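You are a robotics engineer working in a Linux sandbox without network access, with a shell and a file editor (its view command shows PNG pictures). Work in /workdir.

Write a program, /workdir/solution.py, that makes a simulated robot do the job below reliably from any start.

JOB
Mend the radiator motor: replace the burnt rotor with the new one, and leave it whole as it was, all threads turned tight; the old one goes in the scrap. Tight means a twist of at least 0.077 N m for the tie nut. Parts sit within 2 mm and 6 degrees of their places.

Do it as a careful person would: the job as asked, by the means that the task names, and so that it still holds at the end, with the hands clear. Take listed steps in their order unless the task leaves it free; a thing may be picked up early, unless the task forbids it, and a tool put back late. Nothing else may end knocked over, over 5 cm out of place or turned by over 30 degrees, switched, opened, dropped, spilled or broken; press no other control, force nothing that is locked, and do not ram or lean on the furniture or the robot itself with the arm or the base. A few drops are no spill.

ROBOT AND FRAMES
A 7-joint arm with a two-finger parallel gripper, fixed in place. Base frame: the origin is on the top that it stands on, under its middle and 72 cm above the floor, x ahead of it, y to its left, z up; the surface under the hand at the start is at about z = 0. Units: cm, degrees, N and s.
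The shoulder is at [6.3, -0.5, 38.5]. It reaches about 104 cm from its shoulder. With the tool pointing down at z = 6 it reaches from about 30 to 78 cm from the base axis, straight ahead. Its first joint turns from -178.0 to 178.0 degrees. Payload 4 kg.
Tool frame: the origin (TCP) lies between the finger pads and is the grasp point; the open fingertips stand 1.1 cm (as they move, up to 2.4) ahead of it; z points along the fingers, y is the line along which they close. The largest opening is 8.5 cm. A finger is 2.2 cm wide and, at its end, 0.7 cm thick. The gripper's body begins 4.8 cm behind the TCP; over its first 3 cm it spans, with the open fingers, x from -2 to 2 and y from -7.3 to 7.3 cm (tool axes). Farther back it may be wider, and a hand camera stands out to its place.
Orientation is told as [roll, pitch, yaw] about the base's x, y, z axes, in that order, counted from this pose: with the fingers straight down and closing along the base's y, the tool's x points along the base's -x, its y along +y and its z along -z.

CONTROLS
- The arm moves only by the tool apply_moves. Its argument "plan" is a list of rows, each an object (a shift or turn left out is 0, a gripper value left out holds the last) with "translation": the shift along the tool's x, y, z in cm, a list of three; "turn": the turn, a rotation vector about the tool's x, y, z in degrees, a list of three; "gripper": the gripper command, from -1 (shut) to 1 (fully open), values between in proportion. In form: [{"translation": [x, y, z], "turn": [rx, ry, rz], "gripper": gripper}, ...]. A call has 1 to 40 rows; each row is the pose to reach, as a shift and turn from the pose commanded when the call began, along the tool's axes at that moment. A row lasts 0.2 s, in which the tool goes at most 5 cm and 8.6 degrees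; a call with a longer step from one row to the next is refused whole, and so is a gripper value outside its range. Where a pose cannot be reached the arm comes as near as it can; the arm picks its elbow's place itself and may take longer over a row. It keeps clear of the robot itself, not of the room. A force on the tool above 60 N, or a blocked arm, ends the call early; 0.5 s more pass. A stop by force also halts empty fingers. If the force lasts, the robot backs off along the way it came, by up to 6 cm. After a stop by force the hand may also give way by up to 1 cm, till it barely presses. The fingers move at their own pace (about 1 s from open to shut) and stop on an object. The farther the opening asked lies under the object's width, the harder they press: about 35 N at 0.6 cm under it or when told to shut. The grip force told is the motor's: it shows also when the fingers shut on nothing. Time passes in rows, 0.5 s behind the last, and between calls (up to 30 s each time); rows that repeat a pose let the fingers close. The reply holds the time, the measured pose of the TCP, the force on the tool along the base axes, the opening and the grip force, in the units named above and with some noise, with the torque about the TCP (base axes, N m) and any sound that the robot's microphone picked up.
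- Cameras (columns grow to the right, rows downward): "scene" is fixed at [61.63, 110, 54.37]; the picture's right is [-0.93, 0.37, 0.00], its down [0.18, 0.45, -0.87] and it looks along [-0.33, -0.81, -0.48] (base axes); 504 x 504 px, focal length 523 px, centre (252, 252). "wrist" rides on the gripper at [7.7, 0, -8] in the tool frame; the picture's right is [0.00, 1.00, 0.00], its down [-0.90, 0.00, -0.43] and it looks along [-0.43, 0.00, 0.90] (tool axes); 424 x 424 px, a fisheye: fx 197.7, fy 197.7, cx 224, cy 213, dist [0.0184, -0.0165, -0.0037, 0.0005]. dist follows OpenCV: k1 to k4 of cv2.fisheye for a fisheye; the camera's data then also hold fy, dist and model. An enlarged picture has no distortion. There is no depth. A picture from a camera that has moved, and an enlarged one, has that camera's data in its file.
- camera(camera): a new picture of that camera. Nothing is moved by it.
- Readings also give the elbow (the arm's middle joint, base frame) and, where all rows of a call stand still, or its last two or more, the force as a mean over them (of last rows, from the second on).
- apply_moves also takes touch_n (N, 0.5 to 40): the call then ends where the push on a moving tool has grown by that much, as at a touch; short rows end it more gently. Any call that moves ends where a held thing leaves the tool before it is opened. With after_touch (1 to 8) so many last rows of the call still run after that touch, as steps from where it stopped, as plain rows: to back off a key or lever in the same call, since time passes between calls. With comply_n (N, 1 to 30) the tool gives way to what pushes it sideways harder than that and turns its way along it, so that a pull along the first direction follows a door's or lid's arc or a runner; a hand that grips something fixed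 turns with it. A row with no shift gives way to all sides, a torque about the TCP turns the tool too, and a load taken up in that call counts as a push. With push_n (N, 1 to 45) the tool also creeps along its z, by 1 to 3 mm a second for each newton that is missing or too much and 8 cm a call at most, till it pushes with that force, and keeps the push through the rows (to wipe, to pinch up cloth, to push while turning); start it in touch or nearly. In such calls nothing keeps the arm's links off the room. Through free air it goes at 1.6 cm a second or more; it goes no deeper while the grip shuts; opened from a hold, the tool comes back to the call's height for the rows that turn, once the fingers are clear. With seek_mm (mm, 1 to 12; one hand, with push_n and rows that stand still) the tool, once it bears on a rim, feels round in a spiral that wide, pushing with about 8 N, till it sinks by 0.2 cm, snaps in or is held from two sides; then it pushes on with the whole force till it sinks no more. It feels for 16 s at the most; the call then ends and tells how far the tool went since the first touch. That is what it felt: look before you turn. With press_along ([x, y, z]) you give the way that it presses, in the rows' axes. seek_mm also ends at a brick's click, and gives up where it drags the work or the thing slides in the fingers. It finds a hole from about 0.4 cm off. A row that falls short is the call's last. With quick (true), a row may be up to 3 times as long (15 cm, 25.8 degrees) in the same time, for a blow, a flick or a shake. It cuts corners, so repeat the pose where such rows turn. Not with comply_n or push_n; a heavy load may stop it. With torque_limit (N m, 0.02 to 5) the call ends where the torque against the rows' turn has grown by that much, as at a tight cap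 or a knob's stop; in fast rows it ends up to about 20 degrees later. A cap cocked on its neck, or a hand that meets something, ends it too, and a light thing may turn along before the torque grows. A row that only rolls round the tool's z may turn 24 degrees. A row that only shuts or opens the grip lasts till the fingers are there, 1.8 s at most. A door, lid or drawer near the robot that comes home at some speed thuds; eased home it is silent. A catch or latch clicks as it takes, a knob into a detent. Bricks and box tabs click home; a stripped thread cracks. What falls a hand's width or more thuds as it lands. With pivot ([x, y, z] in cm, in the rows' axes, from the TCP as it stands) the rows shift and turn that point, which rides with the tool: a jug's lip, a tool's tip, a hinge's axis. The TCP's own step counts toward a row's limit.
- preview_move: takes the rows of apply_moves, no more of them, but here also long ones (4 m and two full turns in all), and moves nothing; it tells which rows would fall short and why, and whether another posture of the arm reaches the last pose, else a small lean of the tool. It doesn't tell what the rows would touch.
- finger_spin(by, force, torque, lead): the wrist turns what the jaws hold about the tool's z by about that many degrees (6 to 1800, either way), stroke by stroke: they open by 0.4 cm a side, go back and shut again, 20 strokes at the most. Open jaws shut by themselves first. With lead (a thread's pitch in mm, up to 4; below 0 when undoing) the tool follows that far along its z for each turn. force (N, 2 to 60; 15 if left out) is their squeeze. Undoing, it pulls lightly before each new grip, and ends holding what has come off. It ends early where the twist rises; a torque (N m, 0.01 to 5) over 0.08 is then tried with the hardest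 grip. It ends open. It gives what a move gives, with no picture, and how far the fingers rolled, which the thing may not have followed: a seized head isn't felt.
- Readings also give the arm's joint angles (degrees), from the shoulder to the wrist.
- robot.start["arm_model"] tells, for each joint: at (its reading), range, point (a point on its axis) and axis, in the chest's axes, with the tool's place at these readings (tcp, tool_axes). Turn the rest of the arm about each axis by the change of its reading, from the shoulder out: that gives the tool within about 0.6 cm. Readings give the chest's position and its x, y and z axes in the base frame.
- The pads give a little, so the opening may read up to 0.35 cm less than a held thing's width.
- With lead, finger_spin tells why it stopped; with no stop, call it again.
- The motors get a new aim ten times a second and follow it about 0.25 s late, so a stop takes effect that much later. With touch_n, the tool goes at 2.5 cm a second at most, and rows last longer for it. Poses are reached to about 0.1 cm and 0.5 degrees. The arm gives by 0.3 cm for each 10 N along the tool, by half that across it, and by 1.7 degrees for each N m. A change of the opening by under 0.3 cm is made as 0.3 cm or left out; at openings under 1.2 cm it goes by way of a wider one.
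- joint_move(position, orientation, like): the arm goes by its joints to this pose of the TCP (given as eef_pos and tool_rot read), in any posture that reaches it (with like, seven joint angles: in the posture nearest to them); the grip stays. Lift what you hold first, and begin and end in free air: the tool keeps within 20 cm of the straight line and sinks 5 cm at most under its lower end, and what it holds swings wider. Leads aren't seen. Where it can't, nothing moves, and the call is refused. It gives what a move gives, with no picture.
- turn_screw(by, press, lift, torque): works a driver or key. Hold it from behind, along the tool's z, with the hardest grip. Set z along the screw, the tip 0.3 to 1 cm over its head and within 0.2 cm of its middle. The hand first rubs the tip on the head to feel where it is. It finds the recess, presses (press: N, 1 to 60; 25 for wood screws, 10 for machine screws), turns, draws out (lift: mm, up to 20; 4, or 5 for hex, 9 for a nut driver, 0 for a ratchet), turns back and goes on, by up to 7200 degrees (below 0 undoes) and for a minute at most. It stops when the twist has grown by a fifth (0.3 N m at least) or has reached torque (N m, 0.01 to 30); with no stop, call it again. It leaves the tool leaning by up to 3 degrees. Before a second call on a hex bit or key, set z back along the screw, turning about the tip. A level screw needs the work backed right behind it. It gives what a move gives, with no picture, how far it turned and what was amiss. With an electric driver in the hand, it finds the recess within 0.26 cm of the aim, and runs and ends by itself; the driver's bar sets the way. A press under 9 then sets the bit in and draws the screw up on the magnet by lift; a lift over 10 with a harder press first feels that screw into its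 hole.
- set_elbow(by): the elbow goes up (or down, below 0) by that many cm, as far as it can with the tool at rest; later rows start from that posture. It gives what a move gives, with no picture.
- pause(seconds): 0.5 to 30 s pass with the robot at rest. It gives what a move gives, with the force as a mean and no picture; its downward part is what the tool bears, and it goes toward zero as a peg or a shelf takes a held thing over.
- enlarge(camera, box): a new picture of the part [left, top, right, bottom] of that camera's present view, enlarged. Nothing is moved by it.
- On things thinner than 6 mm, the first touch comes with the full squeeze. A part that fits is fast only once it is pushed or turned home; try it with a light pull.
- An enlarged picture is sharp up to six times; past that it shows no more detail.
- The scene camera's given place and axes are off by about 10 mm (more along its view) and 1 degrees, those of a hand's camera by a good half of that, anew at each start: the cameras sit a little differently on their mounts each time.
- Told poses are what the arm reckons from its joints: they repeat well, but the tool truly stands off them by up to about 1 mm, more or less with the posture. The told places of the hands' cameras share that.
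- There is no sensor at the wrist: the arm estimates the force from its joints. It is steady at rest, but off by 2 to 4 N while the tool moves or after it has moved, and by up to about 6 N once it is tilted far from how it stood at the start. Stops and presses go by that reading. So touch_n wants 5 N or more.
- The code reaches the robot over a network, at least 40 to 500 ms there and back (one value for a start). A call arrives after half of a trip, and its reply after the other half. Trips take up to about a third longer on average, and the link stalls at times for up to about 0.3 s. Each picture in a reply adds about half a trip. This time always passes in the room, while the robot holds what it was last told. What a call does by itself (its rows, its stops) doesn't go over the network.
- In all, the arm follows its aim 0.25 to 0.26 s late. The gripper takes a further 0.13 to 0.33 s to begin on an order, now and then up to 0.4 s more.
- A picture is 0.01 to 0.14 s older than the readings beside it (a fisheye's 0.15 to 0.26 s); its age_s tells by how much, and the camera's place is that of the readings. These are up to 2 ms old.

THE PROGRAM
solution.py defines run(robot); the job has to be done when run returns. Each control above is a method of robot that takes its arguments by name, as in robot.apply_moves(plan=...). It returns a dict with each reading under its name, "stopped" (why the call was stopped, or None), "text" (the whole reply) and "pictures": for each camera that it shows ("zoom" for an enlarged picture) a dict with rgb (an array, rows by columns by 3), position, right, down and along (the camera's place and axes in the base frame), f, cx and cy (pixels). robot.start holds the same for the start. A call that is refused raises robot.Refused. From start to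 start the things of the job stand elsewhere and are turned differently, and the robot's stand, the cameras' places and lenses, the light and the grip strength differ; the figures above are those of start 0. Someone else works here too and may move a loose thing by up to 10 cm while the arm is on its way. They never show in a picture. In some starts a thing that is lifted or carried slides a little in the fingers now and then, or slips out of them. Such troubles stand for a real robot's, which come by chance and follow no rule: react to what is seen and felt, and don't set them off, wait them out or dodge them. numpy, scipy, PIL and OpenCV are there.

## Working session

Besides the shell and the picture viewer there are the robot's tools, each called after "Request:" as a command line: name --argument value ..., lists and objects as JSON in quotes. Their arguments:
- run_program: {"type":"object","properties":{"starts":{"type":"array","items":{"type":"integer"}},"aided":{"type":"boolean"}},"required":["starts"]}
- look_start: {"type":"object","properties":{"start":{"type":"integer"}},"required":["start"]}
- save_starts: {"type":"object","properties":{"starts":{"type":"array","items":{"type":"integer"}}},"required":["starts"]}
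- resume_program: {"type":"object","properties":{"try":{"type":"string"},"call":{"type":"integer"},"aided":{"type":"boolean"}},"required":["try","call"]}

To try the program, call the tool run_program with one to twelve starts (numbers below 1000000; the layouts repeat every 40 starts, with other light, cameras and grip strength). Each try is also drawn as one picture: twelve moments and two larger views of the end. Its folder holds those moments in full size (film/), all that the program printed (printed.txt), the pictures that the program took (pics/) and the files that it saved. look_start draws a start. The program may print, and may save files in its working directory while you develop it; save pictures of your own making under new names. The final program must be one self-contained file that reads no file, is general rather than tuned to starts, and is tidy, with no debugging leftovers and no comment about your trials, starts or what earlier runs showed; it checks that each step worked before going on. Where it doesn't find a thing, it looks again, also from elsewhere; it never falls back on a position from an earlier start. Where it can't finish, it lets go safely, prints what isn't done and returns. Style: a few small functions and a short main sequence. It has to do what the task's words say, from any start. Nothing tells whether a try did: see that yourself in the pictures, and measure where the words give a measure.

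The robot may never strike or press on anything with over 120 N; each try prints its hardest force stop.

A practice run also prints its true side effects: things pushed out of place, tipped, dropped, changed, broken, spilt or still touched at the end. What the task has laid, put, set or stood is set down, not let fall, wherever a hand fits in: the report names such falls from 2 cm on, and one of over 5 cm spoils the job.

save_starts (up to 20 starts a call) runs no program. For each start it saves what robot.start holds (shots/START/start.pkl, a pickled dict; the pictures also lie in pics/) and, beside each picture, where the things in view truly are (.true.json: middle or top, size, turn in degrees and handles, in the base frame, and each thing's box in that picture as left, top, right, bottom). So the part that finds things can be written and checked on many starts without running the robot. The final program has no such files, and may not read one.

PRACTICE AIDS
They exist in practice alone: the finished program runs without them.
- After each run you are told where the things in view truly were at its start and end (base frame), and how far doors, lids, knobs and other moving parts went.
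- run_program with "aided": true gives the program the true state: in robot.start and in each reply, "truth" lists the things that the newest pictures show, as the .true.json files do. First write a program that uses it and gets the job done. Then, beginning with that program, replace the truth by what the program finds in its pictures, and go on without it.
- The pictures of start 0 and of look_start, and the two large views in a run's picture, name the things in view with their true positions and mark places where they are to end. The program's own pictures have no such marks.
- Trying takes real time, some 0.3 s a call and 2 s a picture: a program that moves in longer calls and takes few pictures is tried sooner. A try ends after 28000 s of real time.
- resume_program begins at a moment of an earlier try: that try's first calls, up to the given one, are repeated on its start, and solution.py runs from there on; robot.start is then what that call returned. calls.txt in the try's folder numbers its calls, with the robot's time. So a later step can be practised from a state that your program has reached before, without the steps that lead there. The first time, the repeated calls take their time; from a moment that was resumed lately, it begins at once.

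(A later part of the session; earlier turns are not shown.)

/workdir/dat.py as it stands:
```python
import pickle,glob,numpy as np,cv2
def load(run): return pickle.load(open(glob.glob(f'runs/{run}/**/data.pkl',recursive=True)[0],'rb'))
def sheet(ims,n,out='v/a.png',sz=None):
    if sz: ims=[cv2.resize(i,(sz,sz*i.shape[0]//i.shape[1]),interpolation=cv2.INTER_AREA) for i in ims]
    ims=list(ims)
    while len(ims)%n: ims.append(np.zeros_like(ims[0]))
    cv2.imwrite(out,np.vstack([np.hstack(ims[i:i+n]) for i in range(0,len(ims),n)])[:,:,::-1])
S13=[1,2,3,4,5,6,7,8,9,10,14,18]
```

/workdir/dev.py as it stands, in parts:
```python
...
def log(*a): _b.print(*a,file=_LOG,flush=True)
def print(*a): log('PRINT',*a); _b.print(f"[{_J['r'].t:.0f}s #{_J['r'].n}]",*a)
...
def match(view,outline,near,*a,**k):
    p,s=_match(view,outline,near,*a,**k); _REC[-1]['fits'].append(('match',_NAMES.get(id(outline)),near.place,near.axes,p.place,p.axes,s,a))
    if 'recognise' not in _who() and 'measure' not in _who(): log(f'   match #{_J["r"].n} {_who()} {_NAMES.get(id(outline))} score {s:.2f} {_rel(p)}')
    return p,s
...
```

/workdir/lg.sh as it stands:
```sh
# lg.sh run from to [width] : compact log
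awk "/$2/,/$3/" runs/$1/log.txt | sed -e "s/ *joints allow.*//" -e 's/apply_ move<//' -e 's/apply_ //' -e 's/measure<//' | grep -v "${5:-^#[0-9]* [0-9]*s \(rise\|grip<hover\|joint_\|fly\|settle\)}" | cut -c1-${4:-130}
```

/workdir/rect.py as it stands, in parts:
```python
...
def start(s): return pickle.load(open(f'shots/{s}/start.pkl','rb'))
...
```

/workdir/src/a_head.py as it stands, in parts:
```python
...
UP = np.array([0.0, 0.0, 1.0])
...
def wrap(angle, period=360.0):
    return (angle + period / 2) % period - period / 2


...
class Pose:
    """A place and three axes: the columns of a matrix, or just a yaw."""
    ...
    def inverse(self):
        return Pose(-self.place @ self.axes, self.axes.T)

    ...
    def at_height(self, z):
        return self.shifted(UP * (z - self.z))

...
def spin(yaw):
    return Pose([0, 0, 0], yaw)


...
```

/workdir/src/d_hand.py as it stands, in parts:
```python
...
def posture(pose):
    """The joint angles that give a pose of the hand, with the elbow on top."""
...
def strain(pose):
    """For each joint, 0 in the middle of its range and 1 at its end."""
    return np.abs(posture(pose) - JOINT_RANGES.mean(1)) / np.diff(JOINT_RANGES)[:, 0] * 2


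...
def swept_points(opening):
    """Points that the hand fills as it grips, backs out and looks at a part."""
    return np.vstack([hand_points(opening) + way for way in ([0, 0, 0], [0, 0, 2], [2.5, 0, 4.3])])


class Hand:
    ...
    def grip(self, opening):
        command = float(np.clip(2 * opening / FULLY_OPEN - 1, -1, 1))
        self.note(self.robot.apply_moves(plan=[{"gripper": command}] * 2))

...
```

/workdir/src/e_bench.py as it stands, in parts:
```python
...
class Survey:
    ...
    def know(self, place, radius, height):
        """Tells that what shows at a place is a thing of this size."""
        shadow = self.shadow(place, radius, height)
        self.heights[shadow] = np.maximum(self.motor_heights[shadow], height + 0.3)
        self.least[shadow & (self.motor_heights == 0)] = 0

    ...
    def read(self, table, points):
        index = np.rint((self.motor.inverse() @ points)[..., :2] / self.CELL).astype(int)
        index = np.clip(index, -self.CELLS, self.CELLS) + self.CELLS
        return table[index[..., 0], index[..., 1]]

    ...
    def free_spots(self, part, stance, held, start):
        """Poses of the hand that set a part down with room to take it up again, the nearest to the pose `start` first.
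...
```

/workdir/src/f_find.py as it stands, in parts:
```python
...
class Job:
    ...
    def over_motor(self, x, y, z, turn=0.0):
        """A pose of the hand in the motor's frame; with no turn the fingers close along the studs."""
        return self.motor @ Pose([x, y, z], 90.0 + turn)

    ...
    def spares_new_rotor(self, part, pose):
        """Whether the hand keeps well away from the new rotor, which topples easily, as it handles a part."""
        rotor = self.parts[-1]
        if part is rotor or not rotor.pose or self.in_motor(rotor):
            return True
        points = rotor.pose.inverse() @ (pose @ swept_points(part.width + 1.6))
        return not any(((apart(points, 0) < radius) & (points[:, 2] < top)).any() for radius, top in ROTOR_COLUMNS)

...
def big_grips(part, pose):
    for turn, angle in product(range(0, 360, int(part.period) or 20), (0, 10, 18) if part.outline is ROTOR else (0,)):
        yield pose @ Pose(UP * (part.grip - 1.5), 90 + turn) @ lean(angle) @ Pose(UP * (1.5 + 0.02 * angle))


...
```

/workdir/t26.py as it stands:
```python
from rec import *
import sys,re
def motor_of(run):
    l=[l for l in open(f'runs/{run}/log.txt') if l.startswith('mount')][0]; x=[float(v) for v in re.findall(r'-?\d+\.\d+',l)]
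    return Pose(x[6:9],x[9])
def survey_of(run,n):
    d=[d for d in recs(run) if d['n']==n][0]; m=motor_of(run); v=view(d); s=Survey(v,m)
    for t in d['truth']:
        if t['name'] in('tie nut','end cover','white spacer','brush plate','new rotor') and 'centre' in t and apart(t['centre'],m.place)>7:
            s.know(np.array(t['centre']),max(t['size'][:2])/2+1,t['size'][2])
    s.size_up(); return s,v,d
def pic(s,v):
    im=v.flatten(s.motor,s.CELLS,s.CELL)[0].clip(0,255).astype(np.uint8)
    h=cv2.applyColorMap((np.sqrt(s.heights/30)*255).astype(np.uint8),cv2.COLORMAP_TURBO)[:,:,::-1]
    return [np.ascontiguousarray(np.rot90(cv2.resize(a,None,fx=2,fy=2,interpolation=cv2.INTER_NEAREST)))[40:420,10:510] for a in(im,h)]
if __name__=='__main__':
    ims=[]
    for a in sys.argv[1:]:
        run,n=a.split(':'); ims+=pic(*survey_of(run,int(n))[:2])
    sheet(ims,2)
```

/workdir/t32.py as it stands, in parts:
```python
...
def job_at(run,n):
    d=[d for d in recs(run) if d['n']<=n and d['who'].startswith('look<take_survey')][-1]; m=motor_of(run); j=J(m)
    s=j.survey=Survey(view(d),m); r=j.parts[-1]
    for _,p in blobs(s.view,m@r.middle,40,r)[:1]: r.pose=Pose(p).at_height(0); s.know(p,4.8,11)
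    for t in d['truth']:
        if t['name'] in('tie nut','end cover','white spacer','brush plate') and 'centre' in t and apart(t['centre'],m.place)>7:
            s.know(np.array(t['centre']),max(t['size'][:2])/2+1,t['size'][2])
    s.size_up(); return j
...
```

Request:
run_program --starts '[1,2,4,9,12,17,18,27,6,20,30,36]' --aided true

```text
start 1: the program ran to its end; ended at 1630 s after 455 calls; force stops 0; side effects: none; picture: runs/027_start1/film.png
truly, at the start (base frame, cm): new rotor middle [28.0, 29.0, 5.5], turned 125.0 degrees; brush plate middle [28.0, 54.0, 10.1], turned 90.0 degrees; end cover middle [28.0, 54.0, 11.7], turned 90.0 degrees; tie nut middle [28.0, 48.3, 12.8], turned 90.0 degrees; tie nut middle [28.0, 59.7, 12.8], turned 90.0 degrees; scrap top [32.0, 78.0, 0.4], turned 90.0 degrees; old pulley middle [28.0, 29.0, 1.7], turned 125.0 degrees; leaflet middle [-8.7, 44.2, 13.3], turned 92.0 degrees
truly, at the end (base frame, cm): brush plate middle [28.1, 54.0, 10.1], turned 90.0 degrees; end cover middle [28.1, 54.0, 11.6], turned 90.0 degrees; tie nut middle [28.0, 48.3, 12.8], turned -59.0 degrees; tie nut middle [28.0, 59.7, 12.8], turned -65.0 degrees; burnt rotor middle [33.3, 78.0, 4.0], turned 133.0 degrees; scrap top [32.0, 78.0, 0.4], turned 90.0 degrees; old pulley middle [28.0, 29.0, 1.7], turned 125.0 degrees; leaflet middle [-8.7, 44.2, 13.3], turned 92.0 degrees; scrap tray middle [32.0, 78.0, 2.0], turned 90.0 degrees; old pulley middle [11.0, 81.0, 1.7], turned 90.0 degrees
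[1630s #455] The motor is mended.

start 2: the program ran to its end; ended at 1517 s after 485 calls; force stops 0; side effects: none; picture: runs/027_start2/film.png
truly, at the start (base frame, cm): new rotor middle [70.9, -34.4, 5.5], turned 138.0 degrees; brush plate middle [52.3, -19.8, 10.1], turned 135.0 degrees; end cover middle [52.3, -19.8, 11.7], turned 135.0 degrees; tie nut middle [56.4, -23.8, 12.8], turned 135.0 degrees; tie nut middle [48.3, -15.8, 12.8], turned 135.0 degrees; scrap top [38.2, 0.0, 0.4], turned 135.0 degrees; leaflet middle [36.6, -49.3, 13.3], turned 123.0 degrees; old pulley middle [70.9, -34.4, 1.7], turned 138.0 degrees; scrap tray middle [38.2, 0.0, 2.0], turned 135.0 degrees; old pulley middle [21.2, -12.7, 1.7], turned 135.0 degrees
truly, at the end (base frame, cm): brush plate middle [52.4, -19.8, 10.1], turned 135.0 degrees; end cover middle [52.4, -19.8, 11.6], turned 135.0 degrees; tie nut middle [56.4, -23.8, 12.8], turned 107.0 degrees; tie nut middle [48.3, -15.8, 12.8], turned -17.0 degrees; burnt rotor middle [39.9, 0.8, 4.2], turned 135.0 degrees; scrap top [38.2, 0.0, 0.4], turned 135.0 degrees; old pulley middle [70.9, -34.4, 1.7], turned 138.0 degrees; leaflet middle [36.6, -49.3, 13.3], turned 123.0 degrees; scrap tray middle [38.2, 0.0, 2.0], turned 135.0 degrees; old pulley middle [21.2, -12.7, 1.7], turned 135.0 degrees
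[291s #70] park: the first tie nut has left the fingers
[1517s #485] The motor is mended.

start 4: the program ran to its end; ended at 700 s after 222 calls; force stops 0; side effects: none; picture: runs/027_start4/film.png
truly, at the start (base frame, cm): new rotor middle [38.0, 32.5, 5.5], turned -54.0 degrees; brush plate middle [29.7, 39.6, 10.1], turned 45.0 degrees; end cover middle [29.7, 39.6, 11.7], turned 45.0 degrees; tie nut middle [25.7, 35.6, 12.8], turned 45.0 degrees; tie nut middle [33.7, 43.6, 12.8], turned 45.0 degrees; scrap top [49.5, 53.7, 0.4], turned 45.0 degrees; leaflet middle [5.6, 52.6, 13.3], turned 42.0 degrees; old pulley middle [15.6, 24.0, 1.7], turned 45.0 degrees
truly, at the end (base frame, cm): new rotor middle [38.0, 32.5, 5.5], turned -54.0 degrees; brush plate middle [29.6, 39.6, 10.1], turned 45.0 degrees; white spacer middle [15.6, 40.8, 0.5], turned 105.0 degrees; end cover middle [34.2, 57.8, 2.1], turned 45.0 degrees; tie nut middle [18.9, 44.3, 0.5], turned 3.0 degrees; tie nut middle [47.8, 39.2, 0.5], turned -127.0 degrees; burnt rotor middle [29.7, 39.6, 7.1], turned 45.0 degrees; scrap top [49.5, 53.7, 0.4], turned 45.0 degrees; old pulley middle [15.6, 24.0, 1.7], turned 45.0 degrees; leaflet middle [5.6, 52.6, 13.3], turned 42.0 degrees; scrap tray middle [49.5, 53.7, 2.0], turned 45.0 degrees; old pulley middle [36.8, 70.7, 1.7], turned 45.0 degrees
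[272s #69] park: the first tie nut has left the fingers
[693s #218] park: there is no place within reach for the brush plate
[693s #218] park: there is no place within reach for the brush plate
[693s #218] park: there is no place within reach for the brush plate
[693s #218] park: there is no place within reach for the brush plate
[693s #218] park: there is no place within reach for the brush plate
[693s #218] park: there is no place within reach for the brush plate
[700s #222] Not done: park brush plate, scrap burnt rotor, fit new rotor, fit brush plate, fit spacer, fit end cover, screw_on first tie nut, screw_on second tie nut

start 9: the program ran to its end; ended at 1785 s after 1945 calls; force stops 0; side effects: none; picture: runs/027_start9/film.png
truly, at the start (base frame, cm): new rotor middle [32.1, 19.2, 5.5], turned 64.0 degrees; brush plate middle [43.8, 32.5, 10.1], turned 45.0 degrees; end cover middle [43.8, 32.5, 11.7], turned 45.0 degrees; tie nut middle [39.8, 28.5, 12.8], turned 45.0 degrees; tie nut middle [47.9, 36.6, 12.8], turned 45.0 degrees; scrap top [63.6, 46.7, 0.4], turned 45.0 degrees; leaflet middle [18.6, 42.9, 13.3], turned 30.0 degrees; old pulley middle [32.1, 19.2, 1.7], turned 64.0 degrees
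truly, at the end (base frame, cm): new rotor middle [43.8, 32.5, 7.1], turned 69.0 degrees; brush plate middle [43.9, 32.6, 10.1], turned 45.0 degrees; white spacer middle [43.8, 32.5, 11.3], turned 45.0 degrees; end cover middle [37.4, 6.2, 2.1], turned 40.0 degrees; tie nut middle [53.9, 23.8, 0.5], turned 73.0 degrees; tie nut middle [56.4, 28.1, 0.5], turned 34.0 degrees; burnt rotor middle [64.3, 46.7, 4.0], turned 76.0 degrees; scrap top [63.6, 46.7, 0.4], turned 45.0 degrees; leaflet middle [18.6, 42.9, 13.3], turned 30.0 degrees; old pulley middle [32.1, 19.2, 1.7], turned 64.0 degrees; scrap tray middle [63.6, 46.7, 2.0], turned 45.0 degrees; old pulley middle [50.9, 63.6, 1.7], turned 45.0 degrees
[680s #286] park: the end cover was not found
[753s #418] park: the end cover was not found
[830s #554] park: the end cover was not found
[904s #688] park: the end cover was not found
[978s #821] park: the end cover was not found
[1051s #953] park: the end cover was not found
[1396s #1258] fit: the end cover was not found
[1476s #1397] fit: the end cover was not found
[1556s #1536] fit: the end cover was not found
[1630s #1670] fit: the end cover was not found
[1704s #1804] fit: the end cover was not found
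[1783s #1943] fit: the end cover was not found
[1785s #1945] Not done: fit end cover, screw_on first tie nut, screw_on second tie nut

start 12: the program ran to its end; ended at 1492 s after 460 calls; force stops 0; side effects: none; picture: runs/027_start12/film.png
truly, at the start (base frame, cm): new rotor middle [74.1, 21.2, 5.5], turned -155.0 degrees; brush plate middle [51.0, 23.0, 10.1], turned 180.0 degrees; end cover middle [51.0, 23.0, 11.7], turned 180.0 degrees; tie nut middle [56.7, 23.0, 12.8], turned 180.0 degrees; tie nut middle [45.3, 23.0, 12.8], turned 180.0 degrees; scrap top [27.0, 27.0, 0.4], turned 180.0 degrees; scrap tray middle [27.0, 27.0, 2.0], turned 180.0 degrees
truly, at the end (base frame, cm): brush plate middle [51.0, 23.1, 10.1], turned 180.0 degrees; end cover middle [50.9, 23.0, 11.6], turned -180.0 degrees; tie nut middle [56.7, 23.0, 12.8], turned 35.0 degrees; tie nut middle [45.3, 23.0, 12.8], turned 29.0 degrees; burnt rotor middle [26.6, 25.8, 4.0], turned 180.0 degrees; scrap top [27.0, 27.0, 0.4], turned 180.0 degrees; old pulley middle [74.1, 21.2, 1.7], turned -155.0 degrees; leaflet middle [58.5, -4.0, 13.3], turned 170.0 degrees; scrap tray middle [27.0, 27.0, 2.0], turned 180.0 degrees; old pulley middle [24.0, 6.0, 1.7], turned 180.0 degrees
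[1492s #460] The motor is mended.

start 17: the program ran to its end; ended at 1579 s after 507 calls; force stops 0; side effects: none; picture: runs/027_start17/film.png
truly, at the start (base frame, cm): new rotor middle [33.4, 26.1, 5.5], turned 107.0 degrees; brush plate middle [28.0, 49.0, 10.1], turned 90.0 degrees; end cover middle [28.0, 49.0, 11.7], turned 90.0 degrees; tie nut middle [28.0, 43.3, 12.8], turned 90.0 degrees; tie nut middle [28.0, 54.7, 12.8], turned 90.0 degrees; scrap top [32.0, 73.0, 0.4], turned 90.0 degrees; old pulley middle [33.4, 26.1, 1.7], turned 107.0 degrees
truly, at the end (base frame, cm): brush plate middle [28.0, 49.0, 10.1], turned 90.0 degrees; end cover middle [28.0, 49.0, 11.6], turned 90.0 degrees; tie nut middle [28.0, 43.3, 12.8], turned -56.0 degrees; tie nut middle [28.0, 54.7, 12.8], turned -61.0 degrees; burnt rotor middle [33.2, 73.1, 4.0], turned 118.0 degrees; scrap top [32.0, 73.0, 0.4], turned 90.0 degrees; leaflet middle [2.2, 46.7, 13.3], turned 82.0 degrees; old pulley middle [33.4, 26.1, 1.7], turned 107.0 degrees; scrap tray middle [32.0, 73.0, 2.0], turned 90.0 degrees; old pulley middle [11.0, 76.0, 1.7], turned 90.0 degrees
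[1274s #417] screw_on: the fingers did not close on the second tie nut
[1579s #507] The motor is mended.

start 18: the program ran to its end; ended at 1440 s after 456 calls; force stops 0; side effects: none; picture: runs/027_start18/film.png
truly, at the start (base frame, cm): new rotor middle [24.3, 35.8, 5.5], turned 72.0 degrees; brush plate middle [23.0, 54.0, 10.1], turned 90.0 degrees; end cover middle [23.0, 54.0, 11.7], turned 90.0 degrees; tie nut middle [23.0, 48.3, 12.8], turned 90.0 degrees; tie nut middle [23.0, 59.7, 12.8], turned 90.0 degrees; scrap top [27.0, 78.0, 0.4], turned 90.0 degrees; old pulley middle [24.3, 35.8, 1.7], turned 72.0 degrees
truly, at the end (base frame, cm): brush plate middle [23.0, 54.1, 10.1], turned 90.0 degrees; end cover middle [23.0, 54.0, 11.6], turned 90.0 degrees; tie nut middle [23.0, 48.3, 12.8], turned 7.0 degrees; tie nut middle [23.0, 59.7, 12.8], turned -66.0 degrees; burnt rotor middle [28.1, 78.2, 4.0], turned 133.0 degrees; scrap top [27.0, 78.0, 0.4], turned 90.0 degrees; old pulley middle [24.3, 35.8, 1.7], turned 72.0 degrees; leaflet middle [-2.0, 48.9, 13.3], turned 72.0 degrees; scrap tray middle [27.0, 78.0, 2.0], turned 90.0 degrees; old pulley middle [6.0, 81.0, 1.7], turned 90.0 degrees
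[1440s #456] The motor is mended.

start 27: the program ran to its end; ended at 1443 s after 467 calls; force stops 0; side effects: none; picture: runs/027_start27/film.png
truly, at the start (base frame, cm): new rotor middle [35.4, 19.4, 5.5], turned 108.0 degrees; brush plate middle [33.0, 39.0, 10.1], turned 90.0 degrees; end cover middle [33.0, 39.0, 11.7], turned 90.0 degrees; tie nut middle [33.0, 33.3, 12.8], turned 90.0 degrees; tie nut middle [33.0, 44.7, 12.8], turned 90.0 degrees; scrap top [37.0, 63.0, 0.4], turned 90.0 degrees; leaflet middle [8.9, 36.3, 13.3], turned 92.0 degrees; old pulley middle [16.0, 66.0, 1.7], turned 90.0 degrees
truly, at the end (base frame, cm): brush plate middle [33.0, 39.0, 10.1], turned 90.0 degrees; end cover middle [33.1, 39.0, 11.6], turned 90.0 degrees; tie nut middle [33.0, 33.3, 12.8], turned 3.0 degrees; tie nut middle [33.0, 44.7, 12.8], turned -127.0 degrees; burnt rotor middle [38.3, 63.4, 4.0], turned 90.0 degrees; scrap top [37.0, 63.0, 0.4], turned 90.0 degrees; old pulley middle [35.4, 19.4, 1.7], turned 108.0 degrees; leaflet middle [8.9, 36.3, 13.3], turned 92.0 degrees; scrap tray middle [37.0, 63.0, 2.0], turned 90.0 degrees; old pulley middle [16.0, 66.0, 1.7], turned 90.0 degrees
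[1443s #467] The motor is mended.

start 6: the program ran to its end; ended at 1466 s after 516 calls; force stops 0; side effects: none; picture: runs/027_start6/film.png
truly, at the start (base frame, cm): new rotor middle [36.7, -9.4, 5.5], turned -20.0 degrees; brush plate middle [54.0, -18.0, 10.1], turned 0.0 degrees; end cover middle [54.0, -18.0, 11.7], turned 0.0 degrees; tie nut middle [48.3, -18.0, 12.8], turned 0.0 degrees; tie nut middle [59.7, -18.0, 12.8], turned 0.0 degrees; scrap top [78.0, -22.0, 0.4], turned 0.0 degrees; leaflet middle [42.0, 9.8, 13.3], turned -3.0 degrees; old pulley middle [36.7, -9.4, 1.7], turned -20.0 degrees
truly, at the end (base frame, cm): brush plate middle [54.0, -17.9, 10.1], turned 0.0 degrees; end cover middle [54.1, -18.0, 11.6], turned 0.0 degrees; tie nut middle [48.3, -18.0, 12.8], turned -23.0 degrees; tie nut middle [59.7, -18.0, 12.8], turned -149.0 degrees; burnt rotor middle [77.6, -22.5, 4.0], turned 29.0 degrees; scrap top [78.0, -22.0, 0.4], turned 0.0 degrees; old pulley middle [36.7, -9.4, 1.7], turned -20.0 degrees; leaflet middle [42.0, 9.8, 13.3], turned -3.0 degrees; scrap tray middle [78.0, -22.0, 2.0], turned 0.0 degrees; old pulley middle [81.0, -1.0, 1.7], turned 0.0 degrees
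[888s #344] fit: the end cover has left the fingers
[1466s #516] The motor is mended.

start 20: the program ran to its end; ended at 1594 s after 460 calls; force stops 0; side effects: none; picture: runs/027_start20/film.png
truly, at the start (base frame, cm): new rotor middle [35.0, -16.4, 5.5], turned 26.0 degrees; brush plate middle [54.0, -18.0, 10.1], turned 0.0 degrees; end cover middle [54.0, -18.0, 11.7], turned 0.0 degrees; tie nut middle [48.3, -18.0, 12.8], turned 0.0 degrees; tie nut middle [59.7, -18.0, 12.8], turned 0.0 degrees; scrap top [78.0, -22.0, 0.4], turned 0.0 degrees
truly, at the end (base frame, cm): brush plate middle [54.0, -18.0, 10.1], turned 0.0 degrees; end cover middle [54.0, -18.0, 11.6], turned 0.0 degrees; tie nut middle [48.3, -18.0, 12.8], turned -29.0 degrees; tie nut middle [59.7, -18.0, 12.8], turned 148.0 degrees; burnt rotor middle [78.8, -22.7, 4.0], turned 31.0 degrees; scrap top [78.0, -22.0, 0.4], turned 0.0 degrees; old pulley middle [35.0, -16.4, 1.7], turned 26.0 degrees; leaflet middle [50.2, 7.9, 13.3], turned 10.0 degrees; scrap tray middle [78.0, -22.0, 2.0], turned 0.0 degrees; old pulley middle [81.0, -1.0, 1.7], turned 0.0 degrees
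[1594s #460] The motor is mended.

start 30: the program ran to its end; ended at 1256 s after 471 calls; force stops 0; side effects: none; picture: runs/027_start30/film.png
truly, at the start (base frame, cm): new rotor middle [20.3, 30.7, 5.5], turned 107.0 degrees; brush plate middle [23.0, 49.0, 10.1], turned 90.0 degrees; end cover middle [23.0, 49.0, 11.7], turned 90.0 degrees; tie nut middle [23.0, 43.3, 12.8], turned 90.0 degrees; tie nut middle [23.0, 54.7, 12.8], turned 90.0 degrees; scrap top [27.0, 73.0, 0.4], turned 90.0 degrees; leaflet middle [-4.0, 44.7, 13.3], turned 82.0 degrees
truly, at the end (base frame, cm): brush plate middle [23.0, 49.0, 10.1], turned 90.0 degrees; end cover middle [23.0, 49.0, 11.7], turned 90.0 degrees; tie nut middle [12.2, 41.4, 0.5], turned 126.0 degrees; tie nut middle [23.0, 54.7, 12.8], turned -62.0 degrees; burnt rotor middle [28.2, 72.8, 4.0], turned 119.0 degrees; scrap top [27.0, 73.0, 0.4], turned 90.0 degrees; leaflet middle [-4.0, 44.7, 13.3], turned 82.0 degrees; old pulley middle [20.3, 30.7, 1.7], turned 107.0 degrees; old pulley middle [6.0, 76.0, 1.7], turned 90.0 degrees; scrap tray middle [27.0, 73.0, 2.0], turned 90.0 degrees
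[1222s #452] screw_on: there is no place within reach for the second tie nut
[1222s #453] screw_on: there is no place within reach for the second tie nut
[1222s #454] screw_on: there is no place within reach for the second tie nut
[1222s #455] screw_on: there is no place within reach for the second tie nut
[1222s #456] screw_on: there is no place within reach for the second tie nut
[1222s #457] screw_on: there is no place within reach for the second tie nut
[1256s #471] Not done: screw_on second tie nut

start 36: the program ran to its end; ended at 1440 s after 461 calls; force stops 0; side effects: none; picture: runs/027_start36/film.png
truly, at the start (base frame, cm): new rotor middle [39.2, -9.9, 5.5], turned -19.0 degrees; brush plate middle [54.0, -18.0, 10.1], turned 0.0 degrees; end cover middle [54.0, -18.0, 11.7], turned 0.0 degrees; tie nut middle [48.3, -18.0, 12.8], turned 0.0 degrees; tie nut middle [59.7, -18.0, 12.8], turned 0.0 degrees; scrap top [78.0, -22.0, 0.4], turned 0.0 degrees
truly, at the end (base frame, cm): brush plate middle [54.0, -18.0, 10.1], turned 0.0 degrees; end cover middle [54.0, -18.0, 11.6], turned 0.0 degrees; tie nut middle [48.3, -18.0, 12.8], turned -27.0 degrees; tie nut middle [59.7, -18.0, 12.8], turned 146.0 degrees; burnt rotor middle [78.5, -22.2, 4.0], turned 31.0 degrees; scrap top [78.0, -22.0, 0.4], turned 0.0 degrees; old pulley middle [39.2, -9.9, 1.7], turned -19.0 degrees; leaflet middle [44.2, 14.9, 13.3], turned 14.0 degrees; scrap tray middle [78.0, -22.0, 2.0], turned 0.0 degrees; old pulley middle [81.0, -1.0, 1.7], turned 0.0 degrees
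[1440s #461] The motor is mended.
```

```bash
cd /workdir; grep -n "PRINT" -B12 runs/027_start30/log.txt | head -24 | cut -c1-220; echo; grep -n "PRINT" runs/027_start9/log.txt | head -1; sh lg.sh 027_start9 "===== park end cover" "PRINT" 150 | head -30
```

```text
426-#440 1196s joint_ fly<take_survey<pick_squarely m[-0.01 -0.03 38.00] y89.9 t0.1 F[-1 -1 -2] w2.79 q[1 -70] 
427-#441 1197s apply_ move<fly<take_survey m[0.02 0.02 37.99] y89.9 t0.1 F[-0 -0 -2] w2.79 q[1 -70] 
428-#443 1198s apply_ grip<hover<locate m[0.02 0.02 38.00] y89.9 t0.1 F[-0 -0 -2] w2.79 q[1 -70] 
429-#444 1208s joint_ fly<hover<locate m[-1.98 7.11 19.89] y-84.1 t0.1 F[-0 -1 -1] w2.79 q[-3 106] 
430-#445 1214s apply_ move<approach<fly m[-1.93 7.13 6.97] y-84.1 t0.1 F[-1 -2 -2] w2.79 q[-3 104] 
431-   RECOG second tie nut fit 0.83 m[-2.21 9.62 -0.05] y-114.0 t0.0 tie nut err[-0.09 0.04 -0.05] dyaw-0.0 ttilt0
432-#447 1215s apply_ grip<straddle<take_hold m[-1.93 7.13 6.99] y-84.1 t0.1 F[-1 -2 -2] w2.79 q[-3 104] 
433-#448 1218s apply_ move<approach<straddle m[-2.20 9.62 4.30] y-84.1 t0.1 F[-1 -0 -0] w2.79 q[-2 103] 
434-#449 1219s apply_ move<approach<straddle m[-2.23 9.62 2.66] y-84.1 t0.1 F[-1 -2 -3] w2.79 q[-2 102] 
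435-#450 1221s apply_ grip<take_hold<pick m[-2.23 9.62 2.65] y-84.1 t0.1 F[-1 -2 -3] w1.21 q[-2 102] 
436-#451 1222s apply_ move<pick<pick_squarely m[-2.24 9.62 3.19] y-84.1 t0.1 F[0 -2 -3] w1.21 q[-2 102] 
437-PREVIEW would fall short: row 5 (row 5: joint 7 at its end (1 is at the shoulder); short by 0.4 cm and 52.0 degrees; another posture of the arm reaches the la
438:PRINT screw_on: there is no place within reach for the second tie nut
439-PREVIEW would fall short: row 5 (row 5: joint 7 at its end (1 is at the shoulder); short by 0.4 cm and 52.0 degrees; another posture of the arm reaches the la
440:PRINT screw_on: there is no place within reach for the second tie nut
441-PREVIEW would fall short: row 5 (row 5: joint 7 at its end (1 is at the shoulder); short by 0.4 cm and 52.0 degrees; another posture of the arm reaches the la
442:PRINT screw_on: there is no place within reach for the second tie nut
443-PREVIEW would fall short: row 5 (row 5: joint 7 at its end (1 is at the shoulder); short by 0.4 cm and 52.0 degrees; another posture of the arm reaches the la
444:PRINT screw_on: there is no place within reach for the second tie nut
445-PREVIEW would fall short: row 5 (row 5: joint 7 at its end (1 is at the shoulder); short by 0.4 cm and 52.0 degrees; another posture of the arm reaches the la
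446:PRINT screw_on: there is no place within reach for the second tie nut
447-PREVIEW would fall short: row 5 (row 5: joint 7 at its end (1 is at the shoulder); short by 0.4 cm and 52.0 degrees; another posture of the arm reaches the la
448:PRINT screw_on: there is no place within reach for the second tie nut
--

229:PRINT park: the end cover was not found
===== park end cover real 543
#143 594s approach<fly m[-0.01 2.55 19.81] y89.9 t0.1 F[0 0 2] w8.51 q[0 -88] 
   RECOG end cover fit 0.87 m[-0.01 -0.00 9.60] y0.0 t0.5 end cover err[0.19 -0.10 -0.00] dyaw-0.1 ttilt0
#145 596s grip<straddle<take_hold m[-0.01 2.55 19.81] y89.9 t0.1 F[0 0 2] w4.64 q[0 -88] 
#146 598s approach<straddle m[-0.01 0.03 17.06] y89.9 t0.1 F[-1 0 1] w4.64 q[0 -86] 
#147 600s approach<straddle m[0.01 0.07 14.89] y89.9 t0.1 F[-1 -0 2] w4.64 q[1 -85] 
#148 602s grip<take_hold<pick m[-0.01 0.06 14.90] y89.9 t0.1 F[-0 -1 2] w3.0 q[1 -85] 
#149 604s pick<park m[0.03 0.07 19.22] y89.9 t0.2 F[0 -1 -3] w3.0 q[1 -85] 
#151 606s follow<carry m[0.03 0.05 19.64] y89.9 t0.1 F[0 -1 -3] w3.0 q[1 -85] 
#152 608s follow<carry m[-13.68 -11.92 19.72] y90.0 t0.4 F[0 2 -2] w3.0 q[-2 -67] 
#153 609s follow<carry m[-13.62 -11.99 7.75] y90.0 t0.4 F[1 -1 -0] w3.0 q[-1 -66] 
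#154 610s lower<set_aside m[-13.62 -11.96 6.03] y90.0 t0.4 F[-1 -0 1] w3.0 q[-0 -66] 
#155 613s lower<set_aside m[-13.63 -11.98 5.34] y90.0 t0.4 F[-1 -1 3] w3.0 q[-0 -66] stopped in row 9: TOUCH
#156 614s grip<let_go<set_aside m[-13.63 -11.98 5.34] y90.0 t0.4 F[-0 -1 1] w4.64 q[-0 -66] 
#157 616s let_go<set_aside m[-13.60 -12.00 7.56] y90.0 t0.4 F[-0 -0 -1] w4.64 q[-0 -66] 
#161 625s approach<fly m[-13.63 -9.48 10.18] y89.9 t0.3 F[1 0 1] w8.51 q[1 -69] 
   RECOG end cover fit 0.20 m[-14.70 -12.11 -0.04] y-24.6 t2.8 end cover err[8.65 1.99 -0.04] dyaw-18.8 ttilt0
   RECOG end cover fit 0.38 m[10.53 35.29 -0.48] y31.9 t1.9 end cover err[33.73 49.31 -0.48] dyaw36.7 ttilt0
   RECOG end cover fit 0.43 m[25.68 17.09 0.04] y40.7 t4.3 end cover err[48.88 31.27 0.04] dyaw45.5 ttilt0
   RECOG end cover fit 0.30 m[-40.50 -22.35 0.96] y-135.4 t12.5 end cover err[-17.65 -8.49 0.91] dyaw49.4 ttilt0
   RECOG end cover fit 0.28 m[-18.37 20.75 -0.12] y-38.6 t7.1 end cover err[5.16 34.83 -0.13] dyaw-33.8 ttilt0
   RECOG end cover fit 0.45 m[25.58 16.81 0.17] y43.5 t4.1 end cover err[48.73 30.94 0.16] dyaw48.3 ttilt0
   RECOG end cover fit 0.35 m[15.93 -23.14 0.12] y-46.7 t10.9 end cover err[39.58 -9.01 0.08] dyaw-41.9 ttilt0
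   RECOG end cover fit 0.89 m[-23.22 -13.96 -0.07] y-5.5 t0.8 end cover err[0.07 0.05 -0.07] dyaw-0.7 ttilt0
   RECOG end cover fit 0.39 m[-6.03 -22.52 0.04] y38.9 t5.1 end cover err[17.35 -8.64 0.03] dyaw43.7 ttilt0
   RECOG end cover fit 0.31 m[-11.04 40.23 0.07] y-76.7 t1.6 end cover err[12.29 54.27 0.07] dyaw-71.9 ttilt0
   RECOG end cover fit 0.29 m[-40.19 -23.90 0.17] y-41.3 t12.0 end cover err[-16.62 -9.54 0.12] dyaw-36.5 ttilt0
   RECOG end cover fit 0.41 m[26.71 18.00 0.00] y31.4 t2.1 end cover err[50.02 31.97 0.00] dyaw36.2 ttilt0
   RECOG end cover fit 0.38 m[26.71 18.01 0.02] y31.7 t1.7 end cover err[50.02 31.99 0.02] dyaw36.5 ttilt0
   RECOG end cover fit 0.45 m[-17.41 -0.56 0.72] y-29.6 t1.6 end cover err[5.84 13.53 0.71] dyaw-24.8 ttilt0
```

```bash
cd /workdir; cat > t33.py <<'E'
from t32 import *
ims=[]
for a in sys.argv[1:]:
    run,n=a.split(':'); j=job_at(run,int(n)); s=j.survey; a=pic(s,s.view); s.heights=s.least.clip(0,30); ims+=[a[0],a[1]]
sheet(ims,2)
E
python t33.py 027_start4:218 027_start9:200 027_start30:452
```

```text
(no output)
```

View /workdir/v/a.png

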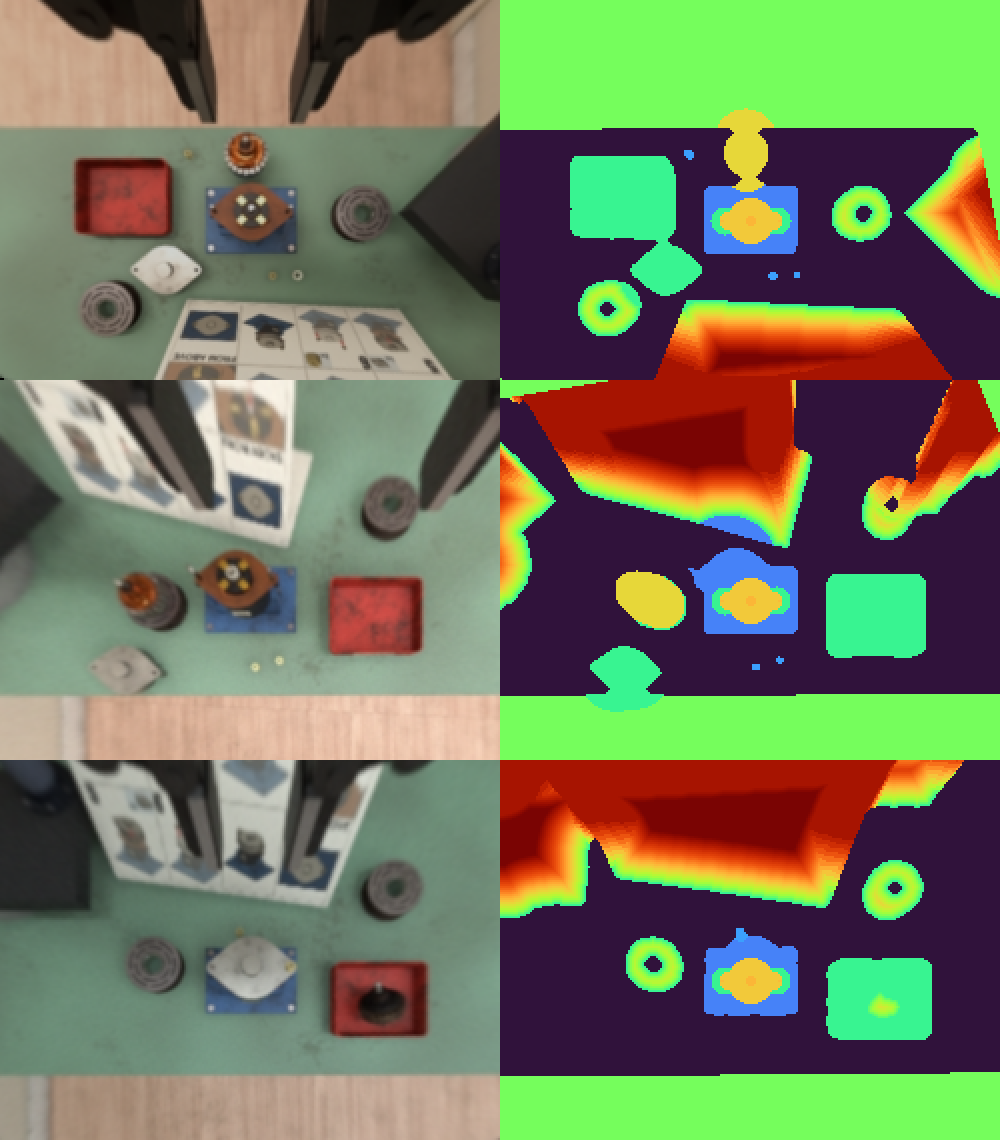

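```bash
cd /workdir; cat > t34.py <<'E'
from t32 import *
j=job_at('027_start9',170); part=j.parts[2]; p=j.motor@Pose([-23.22,-13.96,0],-5.5); j.survey.know(p@part.middle,part.radius+1,4.2)
for g in big_grips(part,p):
    f=g@swept_points(4.6); print(posture(g).round(),strain(g).round(2),posture(g.at_height(26)).round(),j.spares_new_rotor(part,g),(f[:,2]>j.survey.read(j.survey.least,f)).all())
for n in (60,100,150,180,218):
    j=job_at('027_start4',n)
    for k in (2,4):
        other=j.parts[k]; grip=Pose(UP*other.grip)
        S=j.survey.free_spots(other, grip, grip.inverse() @ spin(-90), j.over_motor(0, 0, 17))
        print(n,other.name,[((j.motor.inverse()@s.place)[:2].round().tolist(),round(wrap(s.yaw-j.motor.yaw)),j.spares_new_rotor(other,s)) for s in S])
E
python t34.py; grep -E "=====|let_go|PRINT" runs/027_start4/log.txt | grep -v "move<let" | cut -c1-120 | head -20
```

```text
[ 11.  46.   0. 131.  -0.   3. -62.] [0.07 0.38 0.   0.84 0.   1.1  0.36] [ 11.  14.   0. 122.  -0.  44. -62.] True True
[ 11.  46.   0. 131.   0.   3. 118.] [0.07 0.38 0.   0.84 0.   1.1  0.69] [ 11.  14.   0. 122.  -0.  44. 118.] True True
60 end cover [([-16.0, -10.0], 90, True), ([-15.0, -10.0], 60, True), ([-15.0, -10.0], 150, True), ([-16.0, -10.0], 120, True), ([-15.0, -10.0], -30, True), ([-16.0, -10.0], -90, True), ([-15.0, -10.0], -120, True), ([12.0, -11.0], -60, True), ([-16.0, -11.0], 0, True)]
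60 brush plate [([-15.0, -10.0], 60, True), ([-17.0, -10.0], 90, True), ([-15.0, -10.0], 150, True), ([-15.0, -10.0], -30, True), ([-16.0, -10.0], -90, True), ([-16.0, -10.0], 120, True), ([-15.0, -10.0], -120, True), ([-16.0, -11.0], 0, True), ([-16.0, -11.0], -60, True)]
100 end cover [([-16.0, -10.0], 90, True), ([-15.0, -10.0], 60, True), ([-15.0, -10.0], 150, True), ([-16.0, -10.0], 120, True), ([-15.0, -10.0], -30, True), ([-16.0, -10.0], -90, True), ([-15.0, -10.0], -120, True), ([12.0, -11.0], -60, True), ([-16.0, -11.0], 0, True)]
100 brush plate [([-15.0, -10.0], 60, True), ([-17.0, -10.0], 90, True), ([-15.0, -10.0], 150, True), ([-15.0, -10.0], -30, True), ([-16.0, -10.0], -90, True), ([-16.0, -10.0], 120, True), ([-15.0, -10.0], -120, True), ([-16.0, -11.0], 0, True), ([-16.0, -11.0], -60, True)]
150 end cover [([-16.0, -10.0], 90, True), ([-15.0, -10.0], 60, True), ([-15.0, -10.0], 150, True), ([-16.0, -10.0], 120, True), ([-15.0, -10.0], -30, True), ([-16.0, -10.0], -90, True), ([-15.0, -10.0], -120, True), ([12.0, -11.0], -60, True), ([-16.0, -11.0], 0, True)]
150 brush plate [([-15.0, -10.0], 60, True), ([-17.0, -10.0], 90, True), ([-15.0, -10.0], 150, True), ([-15.0, -10.0], -30, True), ([-16.0, -10.0], -90, True), ([-16.0, -10.0], 120, True), ([-15.0, -10.0], -120, True), ([-16.0, -11.0], 0, True), ([-16.0, -11.0], -60, True)]
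180 end cover [([-16.0, -10.0], 90, True), ([-15.0, -10.0], 60, True), ([-15.0, -10.0], 150, True), ([-16.0, -10.0], 120, True), ([-15.0, -10.0], -30, True), ([-16.0, -10.0], -90, True), ([-15.0, -10.0], -120, True), ([-16.0, -11.0], 0, True), ([12.0, -11.0], -60, True)]
180 brush plate [([-15.0, -10.0], 60, True), ([-17.0, -10.0], 90, True), ([-15.0, -10.0], 150, True), ([-15.0, -10.0], -30, True), ([-16.0, -10.0], -90, True), ([-16.0, -10.0], 120, True), ([-15.0, -10.0], -120, True), ([-16.0, -11.0], 0, True), ([-16.0, -11.0], -60, True)]
218 end cover [([12.0, -11.0], 120, True), ([12.0, -11.0], -60, True)]
218 brush plate []
===== find_motor real 0
===== park first tie nut real 30
PRINT park: the first tie nut has left the fingers
#90 306s apply_ grip<let_go<set_aside m[4.36 -10.86 2.68] y168.3 t0.0 F[1 0 0] w2.85 q[-4 133] 
===== park second tie nut real 330
#145 569s apply_ grip<let_go<set_aside m[-12.54 13.21 2.73] y38.1 t0.1 F[-0 -0 -1] w2.85 q[1 42] 
===== park end cover real 565
#171 610s apply_ grip<let_go<set_aside m[-16.10 -9.63 5.33] y90.1 t0.7 F[-1 0 -0] w4.65 q[-0 70] 
===== park spacer real 594
#199 652s apply_ grip<let_go<set_aside m[9.18 -10.77 2.67] y149.8 t0.2 F[-1 -1 -0] w3.4 q[-0 117] 
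===== park brush plate real 632
PRINT park: there is no place within reach for the brush plate
PRINT park: there is no place within reach for the brush plate
PRINT park: there is no place within reach for the brush plate
PRINT park: there is no place within reach for the brush plate
PRINT park: there is no place within reach for the brush plate
PRINT park: there is no place within reach for the brush plate
===== clear_away real 647
#220 697s apply_ grip<let_go<clear_away m[0.04 0.01 11.78] y89.9 t0.1 F[-1 -0 -1] w7.05 q[-2 74] 
PRINT Not done: park brush plate, scrap burnt rotor, fit new rotor, fit brush plate, fit spacer, fit end cover, screw_on
```

```bash
cd /workdir; grep -h "JOINT_RANGES =" src_016/* src_024/* src_old/* 2>/dev/null; python - <<'E'
import pickle
s=pickle.load(open('shots/9/start.pkl','rb'))
for j in s['arm_model']['joints'] if 'joints' in s['arm_model'] else s['arm_model']: print(j)
E
python - <<'E'
from rec import *
for r in (26,28,30,32,34,36,38,40,44):
    print(r,[posture(Pose([r,0,z],180)).round()[[1,3,5]].tolist() for z in (2.7,5.3,10,20,26)])
E
```

```text
JOINT_RANGES = np.array([(-172, 172), (-120, 120), (-170, 170), (12, 141), (-170, 170), (-113, 113), (-170, 170)])
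JOINT_RANGES = np.array([(-172, 172), (-120, 120), (-170, 170), (12, 141), (-170, 170), (-113, 113), (-170, 170)])
at
range
point
axis
slides
tcp
tool_axes
26 [[58.0, 152.0, -30.0], [51.0, 153.0, -24.0], [38.0, 153.0, -10.0], [11.0, 146.0, 23.0], [-1.0, 140.0, 41.0]]
28 [[55.0, 148.0, -24.0], [49.0, 149.0, -18.0], [37.0, 149.0, -6.0], [12.0, 143.0, 24.0], [2.0, 137.0, 41.0]]
30 [[54.0, 145.0, -18.0], [48.0, 145.0, -13.0], [36.0, 145.0, -2.0], [14.0, 140.0, 26.0], [4.0, 134.0, 42.0]]
32 [[52.0, 141.0, -13.0], [47.0, 142.0, -8.0], [36.0, 142.0, 2.0], [16.0, 137.0, 27.0], [7.0, 131.0, 42.0]]
34 [[51.0, 138.0, -9.0], [46.0, 138.0, -4.0], [37.0, 138.0, 5.0], [18.0, 133.0, 29.0], [9.0, 128.0, 43.0]]
36 [[51.0, 134.0, -5.0], [46.0, 134.0, -1.0], [37.0, 134.0, 8.0], [20.0, 130.0, 30.0], [11.0, 125.0, 44.0]]
38 [[51.0, 130.0, -1.0], [46.0, 131.0, 3.0], [38.0, 131.0, 11.0], [21.0, 127.0, 32.0], [14.0, 122.0, 44.0]]
40 [[51.0, 127.0, 2.0], [46.0, 127.0, 6.0], [39.0, 127.0, 14.0], [23.0, 123.0, 34.0], [16.0, 118.0, 46.0]]
44 [[52.0, 119.0, 9.0], [48.0, 120.0, 13.0], [40.0, 120.0, 20.0], [27.0, 116.0, 37.0], [20.0, 112.0, 48.0]]
```

```bash
cd /workdir; python - <<'E'
import pickle
s=pickle.load(open('shots/9/start.pkl','rb'))
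print(s['arm_model']['range'])
E
grep -n "q6\|posture(.*\[5\]" t2[5-9].py x*.py | head; grep -h "fell short\|LEANT" runs/02[2-7]*/printed.txt | cut -c1-200 | head; python - <<'E'
from rec import *
from t26 import motor_of
import re
# lowest q6 at which straight moves were made in earlier runs
out=[]
for run in sorted(r[5:] for r in glob.glob('runs/02[2456]*')):
    m=motor_of(run); best=(99,)
    for l in open(f'runs/{run}/log.txt'):
        x=re.match(r'#(\d+) .* m\[(\S+) (\S+) (\S+)\] y(\S+) t(\S+) .*q\[(\S+) (\S+)\]',l)
        if x and float(x[6])<3:
            p=m@Pose([float(x[i]) for i in(2,3,4)],float(x[5])); q=posture(p)
            if q[5]<best[0]: best=(q[5].round(),x[1],np.hypot(*p.place[:2]).round(),x[7],x[8],q[6].round())
    out.append((best,run))
for o in sorted(out)[:8]: print(o)
E
```

```text
[[-175.0, 175.0], [-126.0, 126.0], [-175.0, 175.0], [2.0, 145.0], [-175.0, 175.0], [-117.0, 117.0], [-175.0, 175.0]]
[726s #234] scrap: the arm did not reach its goal (it fell short)
[1583s #722] LEANT move<follow<carry ['the forearm leant on something, up to 52 N']
[1586s #726] LEANT move<follow<carry ['the forearm leant on something, up to 18 N']
[1588s #727] LEANT move<follow<carry ['the forearm leant on something, up to 42 N']
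[1592s #731] LEANT move<follow<carry ['the forearm leant on something, up to 27 N']
[1593s #732] LEANT move<follow<carry ['the forearm leant on something, up to 45 N']
[1596s #733] LEANT move<clear_away ['the forearm leant on something, up to 74 N']
[1599s #734] LEANT move<clear_away ['the forearm leant on something, up to 65 N']
[1606s #735] LEANT move<clear_away ['the forearm leant on something, up to 38 N']
[1608s #736] LEANT grip<let_go<clear_away ['the forearm leant on something, up to 34 N']
((np.float64(1.0), '200', np.float64(39.0), '-0', '-111', np.float64(-150.0)), '022_start8')
((np.float64(1.0), '317', np.float64(39.0), '0', '65', np.float64(64.0)), '024_start12')
((np.float64(2.0), '120', np.float64(38.0), '2', '97', np.float64(72.0)), '022_start27')
((np.float64(2.0), '123', np.float64(38.0), '1', '87', np.float64(72.0)), '024_start27')
((np.float64(2.0), '194', np.float64(39.0), '1', '55', np.float64(48.0)), '022_start2')
((np.float64(2.0), '69', np.float64(36.0), '-1', '134', np.float64(151.0)), '024_start18')
((np.float64(3.0), '227', np.float64(40.0), '1', '74', np.float64(80.0)), '024_start2')
((np.float64(5.0), '263', np.float64(31.0), '-0', '-49', np.float64(-46.0)), '024_start21')
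```

```bash
cd /workdir; f=$(grep -l LEANT runs/02[2-7]*/printed.txt); echo $f; d=$(dirname $f); grep -E "^#7(1[2-9]|2[0-3]) " $d/log.txt | cut -c1-170; grep ^mount $d/log.txt; python - <<E
from rec import *
from t26 import motor_of
import re
run="$d"[5:]; m=motor_of(run)
E
sed -n '/^7\(1[89]\|2[012]\)\b/p' $d/calls.txt | cut -c1-200
```

```text
runs/024_start1/printed.txt runs/024_start9/printed.txt runs/025_start27/printed.txt
runs/025_start27/log.txt:mount [0.37 -0.42 0.35 0.23 -0.03 0.43] motor [32.96 38.99 0.00] 90.02grep: runs/024_start1: Is a directory
grep: runs/024_start9: Is a directory
grep: runs/024_start1: Is a directory
grep: runs/024_start9: Is a directory
  File "<stdin>", line 4
    run="runs/024_start1
        ^
SyntaxError: unterminated string literal (detected at line 4)
sed: read error on runs/024_start1: Is a directory
```

```bash
cd /workdir; for d in 024_start1 024_start9 025_start27; do echo $d; grep -m1 -B6 LEANT runs/$d/log.txt | grep "^#\|LEANT" | cut -c1-190; done; python - <<'E'
from rec import *
from t26 import motor_of
import re
for run in ('024_start1','024_start9','025_start27'):
    m=motor_of(run); L=open(f'runs/{run}/log.txt').read().split('\n'); i=[k for k,l in enumerate(L) if 'LEANT' in l][0]
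    x=re.match(r'#(\d+) .* m\[(\S+) (\S+) (\S+)\] y(\S+) t(\S+) .*q\[(\S+) (\S+)\]',L[i-1]); print(run,m@[float(x[i]) for i in(2,3,4)])
E
```

```text
024_start1
#717 1573s apply_ move<follow<carry m[11.28 17.04 17.08] y44.1 t0.1 F[-2 5 0] w1.37 q[1 -131] 
#718 1575s apply_ move<follow<carry m[-1.18 10.98 17.12] y51.7 t16.6 F[-1 3 -1] w1.37 q[6 -129] 
#719 1577s apply_ move<follow<carry m[-13.57 4.95 17.09] y59.1 t33.1 F[-1 1 -2] w1.37 q[14 -132] 
#720 1579s apply_ move<follow<carry m[-25.95 -1.04 17.09] y66.5 t49.4 F[-1 2 -1] w1.37 q[26 -149] 
#721 1580s set_el follow<carry<set_aside m[-25.96 -1.13 17.11] y66.5 t49.3 F[-1 2 -1] w1.37 q[21 -153]  out of reach, approached as far as the arm can: row 1
#722 1583s apply_ move<follow<carry m[-36.28 -6.07 16.86] y71.0 t62.3 F[-2 2 -0] w1.37 q[54 -174] ELBOW44 stopped in row 4: the arm was blocked (forearm on something outside); the commanded 
PRINT LEANT move<follow<carry ['the forearm leant on something, up to 52 N']
024_start9
#694 1463s apply_ move<follow<carry m[-7.67 2.08 17.04] y44.4 t47.3 F[2 0 1] w1.37 q[-57 176] 
#695 1466s apply_ move<follow<carry m[-11.38 4.98 17.10] y90.9 t56.6 F[1 -0 0] w1.37 q[-62 176] 
#696 1468s apply_ move<follow<carry m[-14.78 7.97 17.09] y138.4 t65.8 F[1 -3 1] w1.37 q[-36 160] 
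#697 1470s apply_ move<follow<carry m[-14.90 7.95 4.68] y138.4 t65.8 F[1 -3 2] w1.37 q[-24 152] 
#698 1471s apply_ move<lower<set_aside m[-14.86 7.97 3.01] y138.3 t65.8 F[0 -3 2] w1.37 q[-23 152] 
#699 1474s apply_ move<lower<set_aside m[-14.85 7.93 2.22] y138.4 t66.0 F[0 -2 3] w1.37 q[-22 152] stopped in row 9: TOUCH the forearm leant on something, up to 5 N
PRINT LEANT move<lower<set_aside ['the forearm leant on something, up to 5 N']
025_start27
#92 324s apply_ move<pick<pick_squarely m[12.85 7.24 3.20] y79.2 t0.3 F[1 0 0] w1.19 q[0 -80] 
#93 325s apply_ move<follow m[12.81 7.24 6.24] y79.2 t0.2 F[0 0 0] w1.19 q[0 -80] 
#94 327s apply_ move<follow m[12.84 7.22 6.24] y79.1 t13.9 F[-1 -0 0] w1.19 q[12 -92] 
#95 328s apply_ move<follow m[12.87 7.23 6.23] y79.0 t27.5 F[-0 0 0] w1.19 q[24 -104] 
#96 329s set_el follow m[12.85 7.20 6.22] y79.0 t27.4 F[-0 -0 -0] w1.19 q[19 -109]  out of reach, approached as far as the arm can: row 1
#97 330s apply_ move<follow m[13.42 7.07 7.06] y78.0 t40.9 F[-1 0 -0] w1.19 q[27 -120] ELBOW36  the wrist leant on something, up to 22 N
PRINT LEANT move<follow ['the wrist leant on something, up to 22 N']
024_start1 [34.022 17.644 16.86 ]
024_start9 [27.883 27.718  2.22 ]
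025_start27 [25.885 52.408  7.06 ]
```

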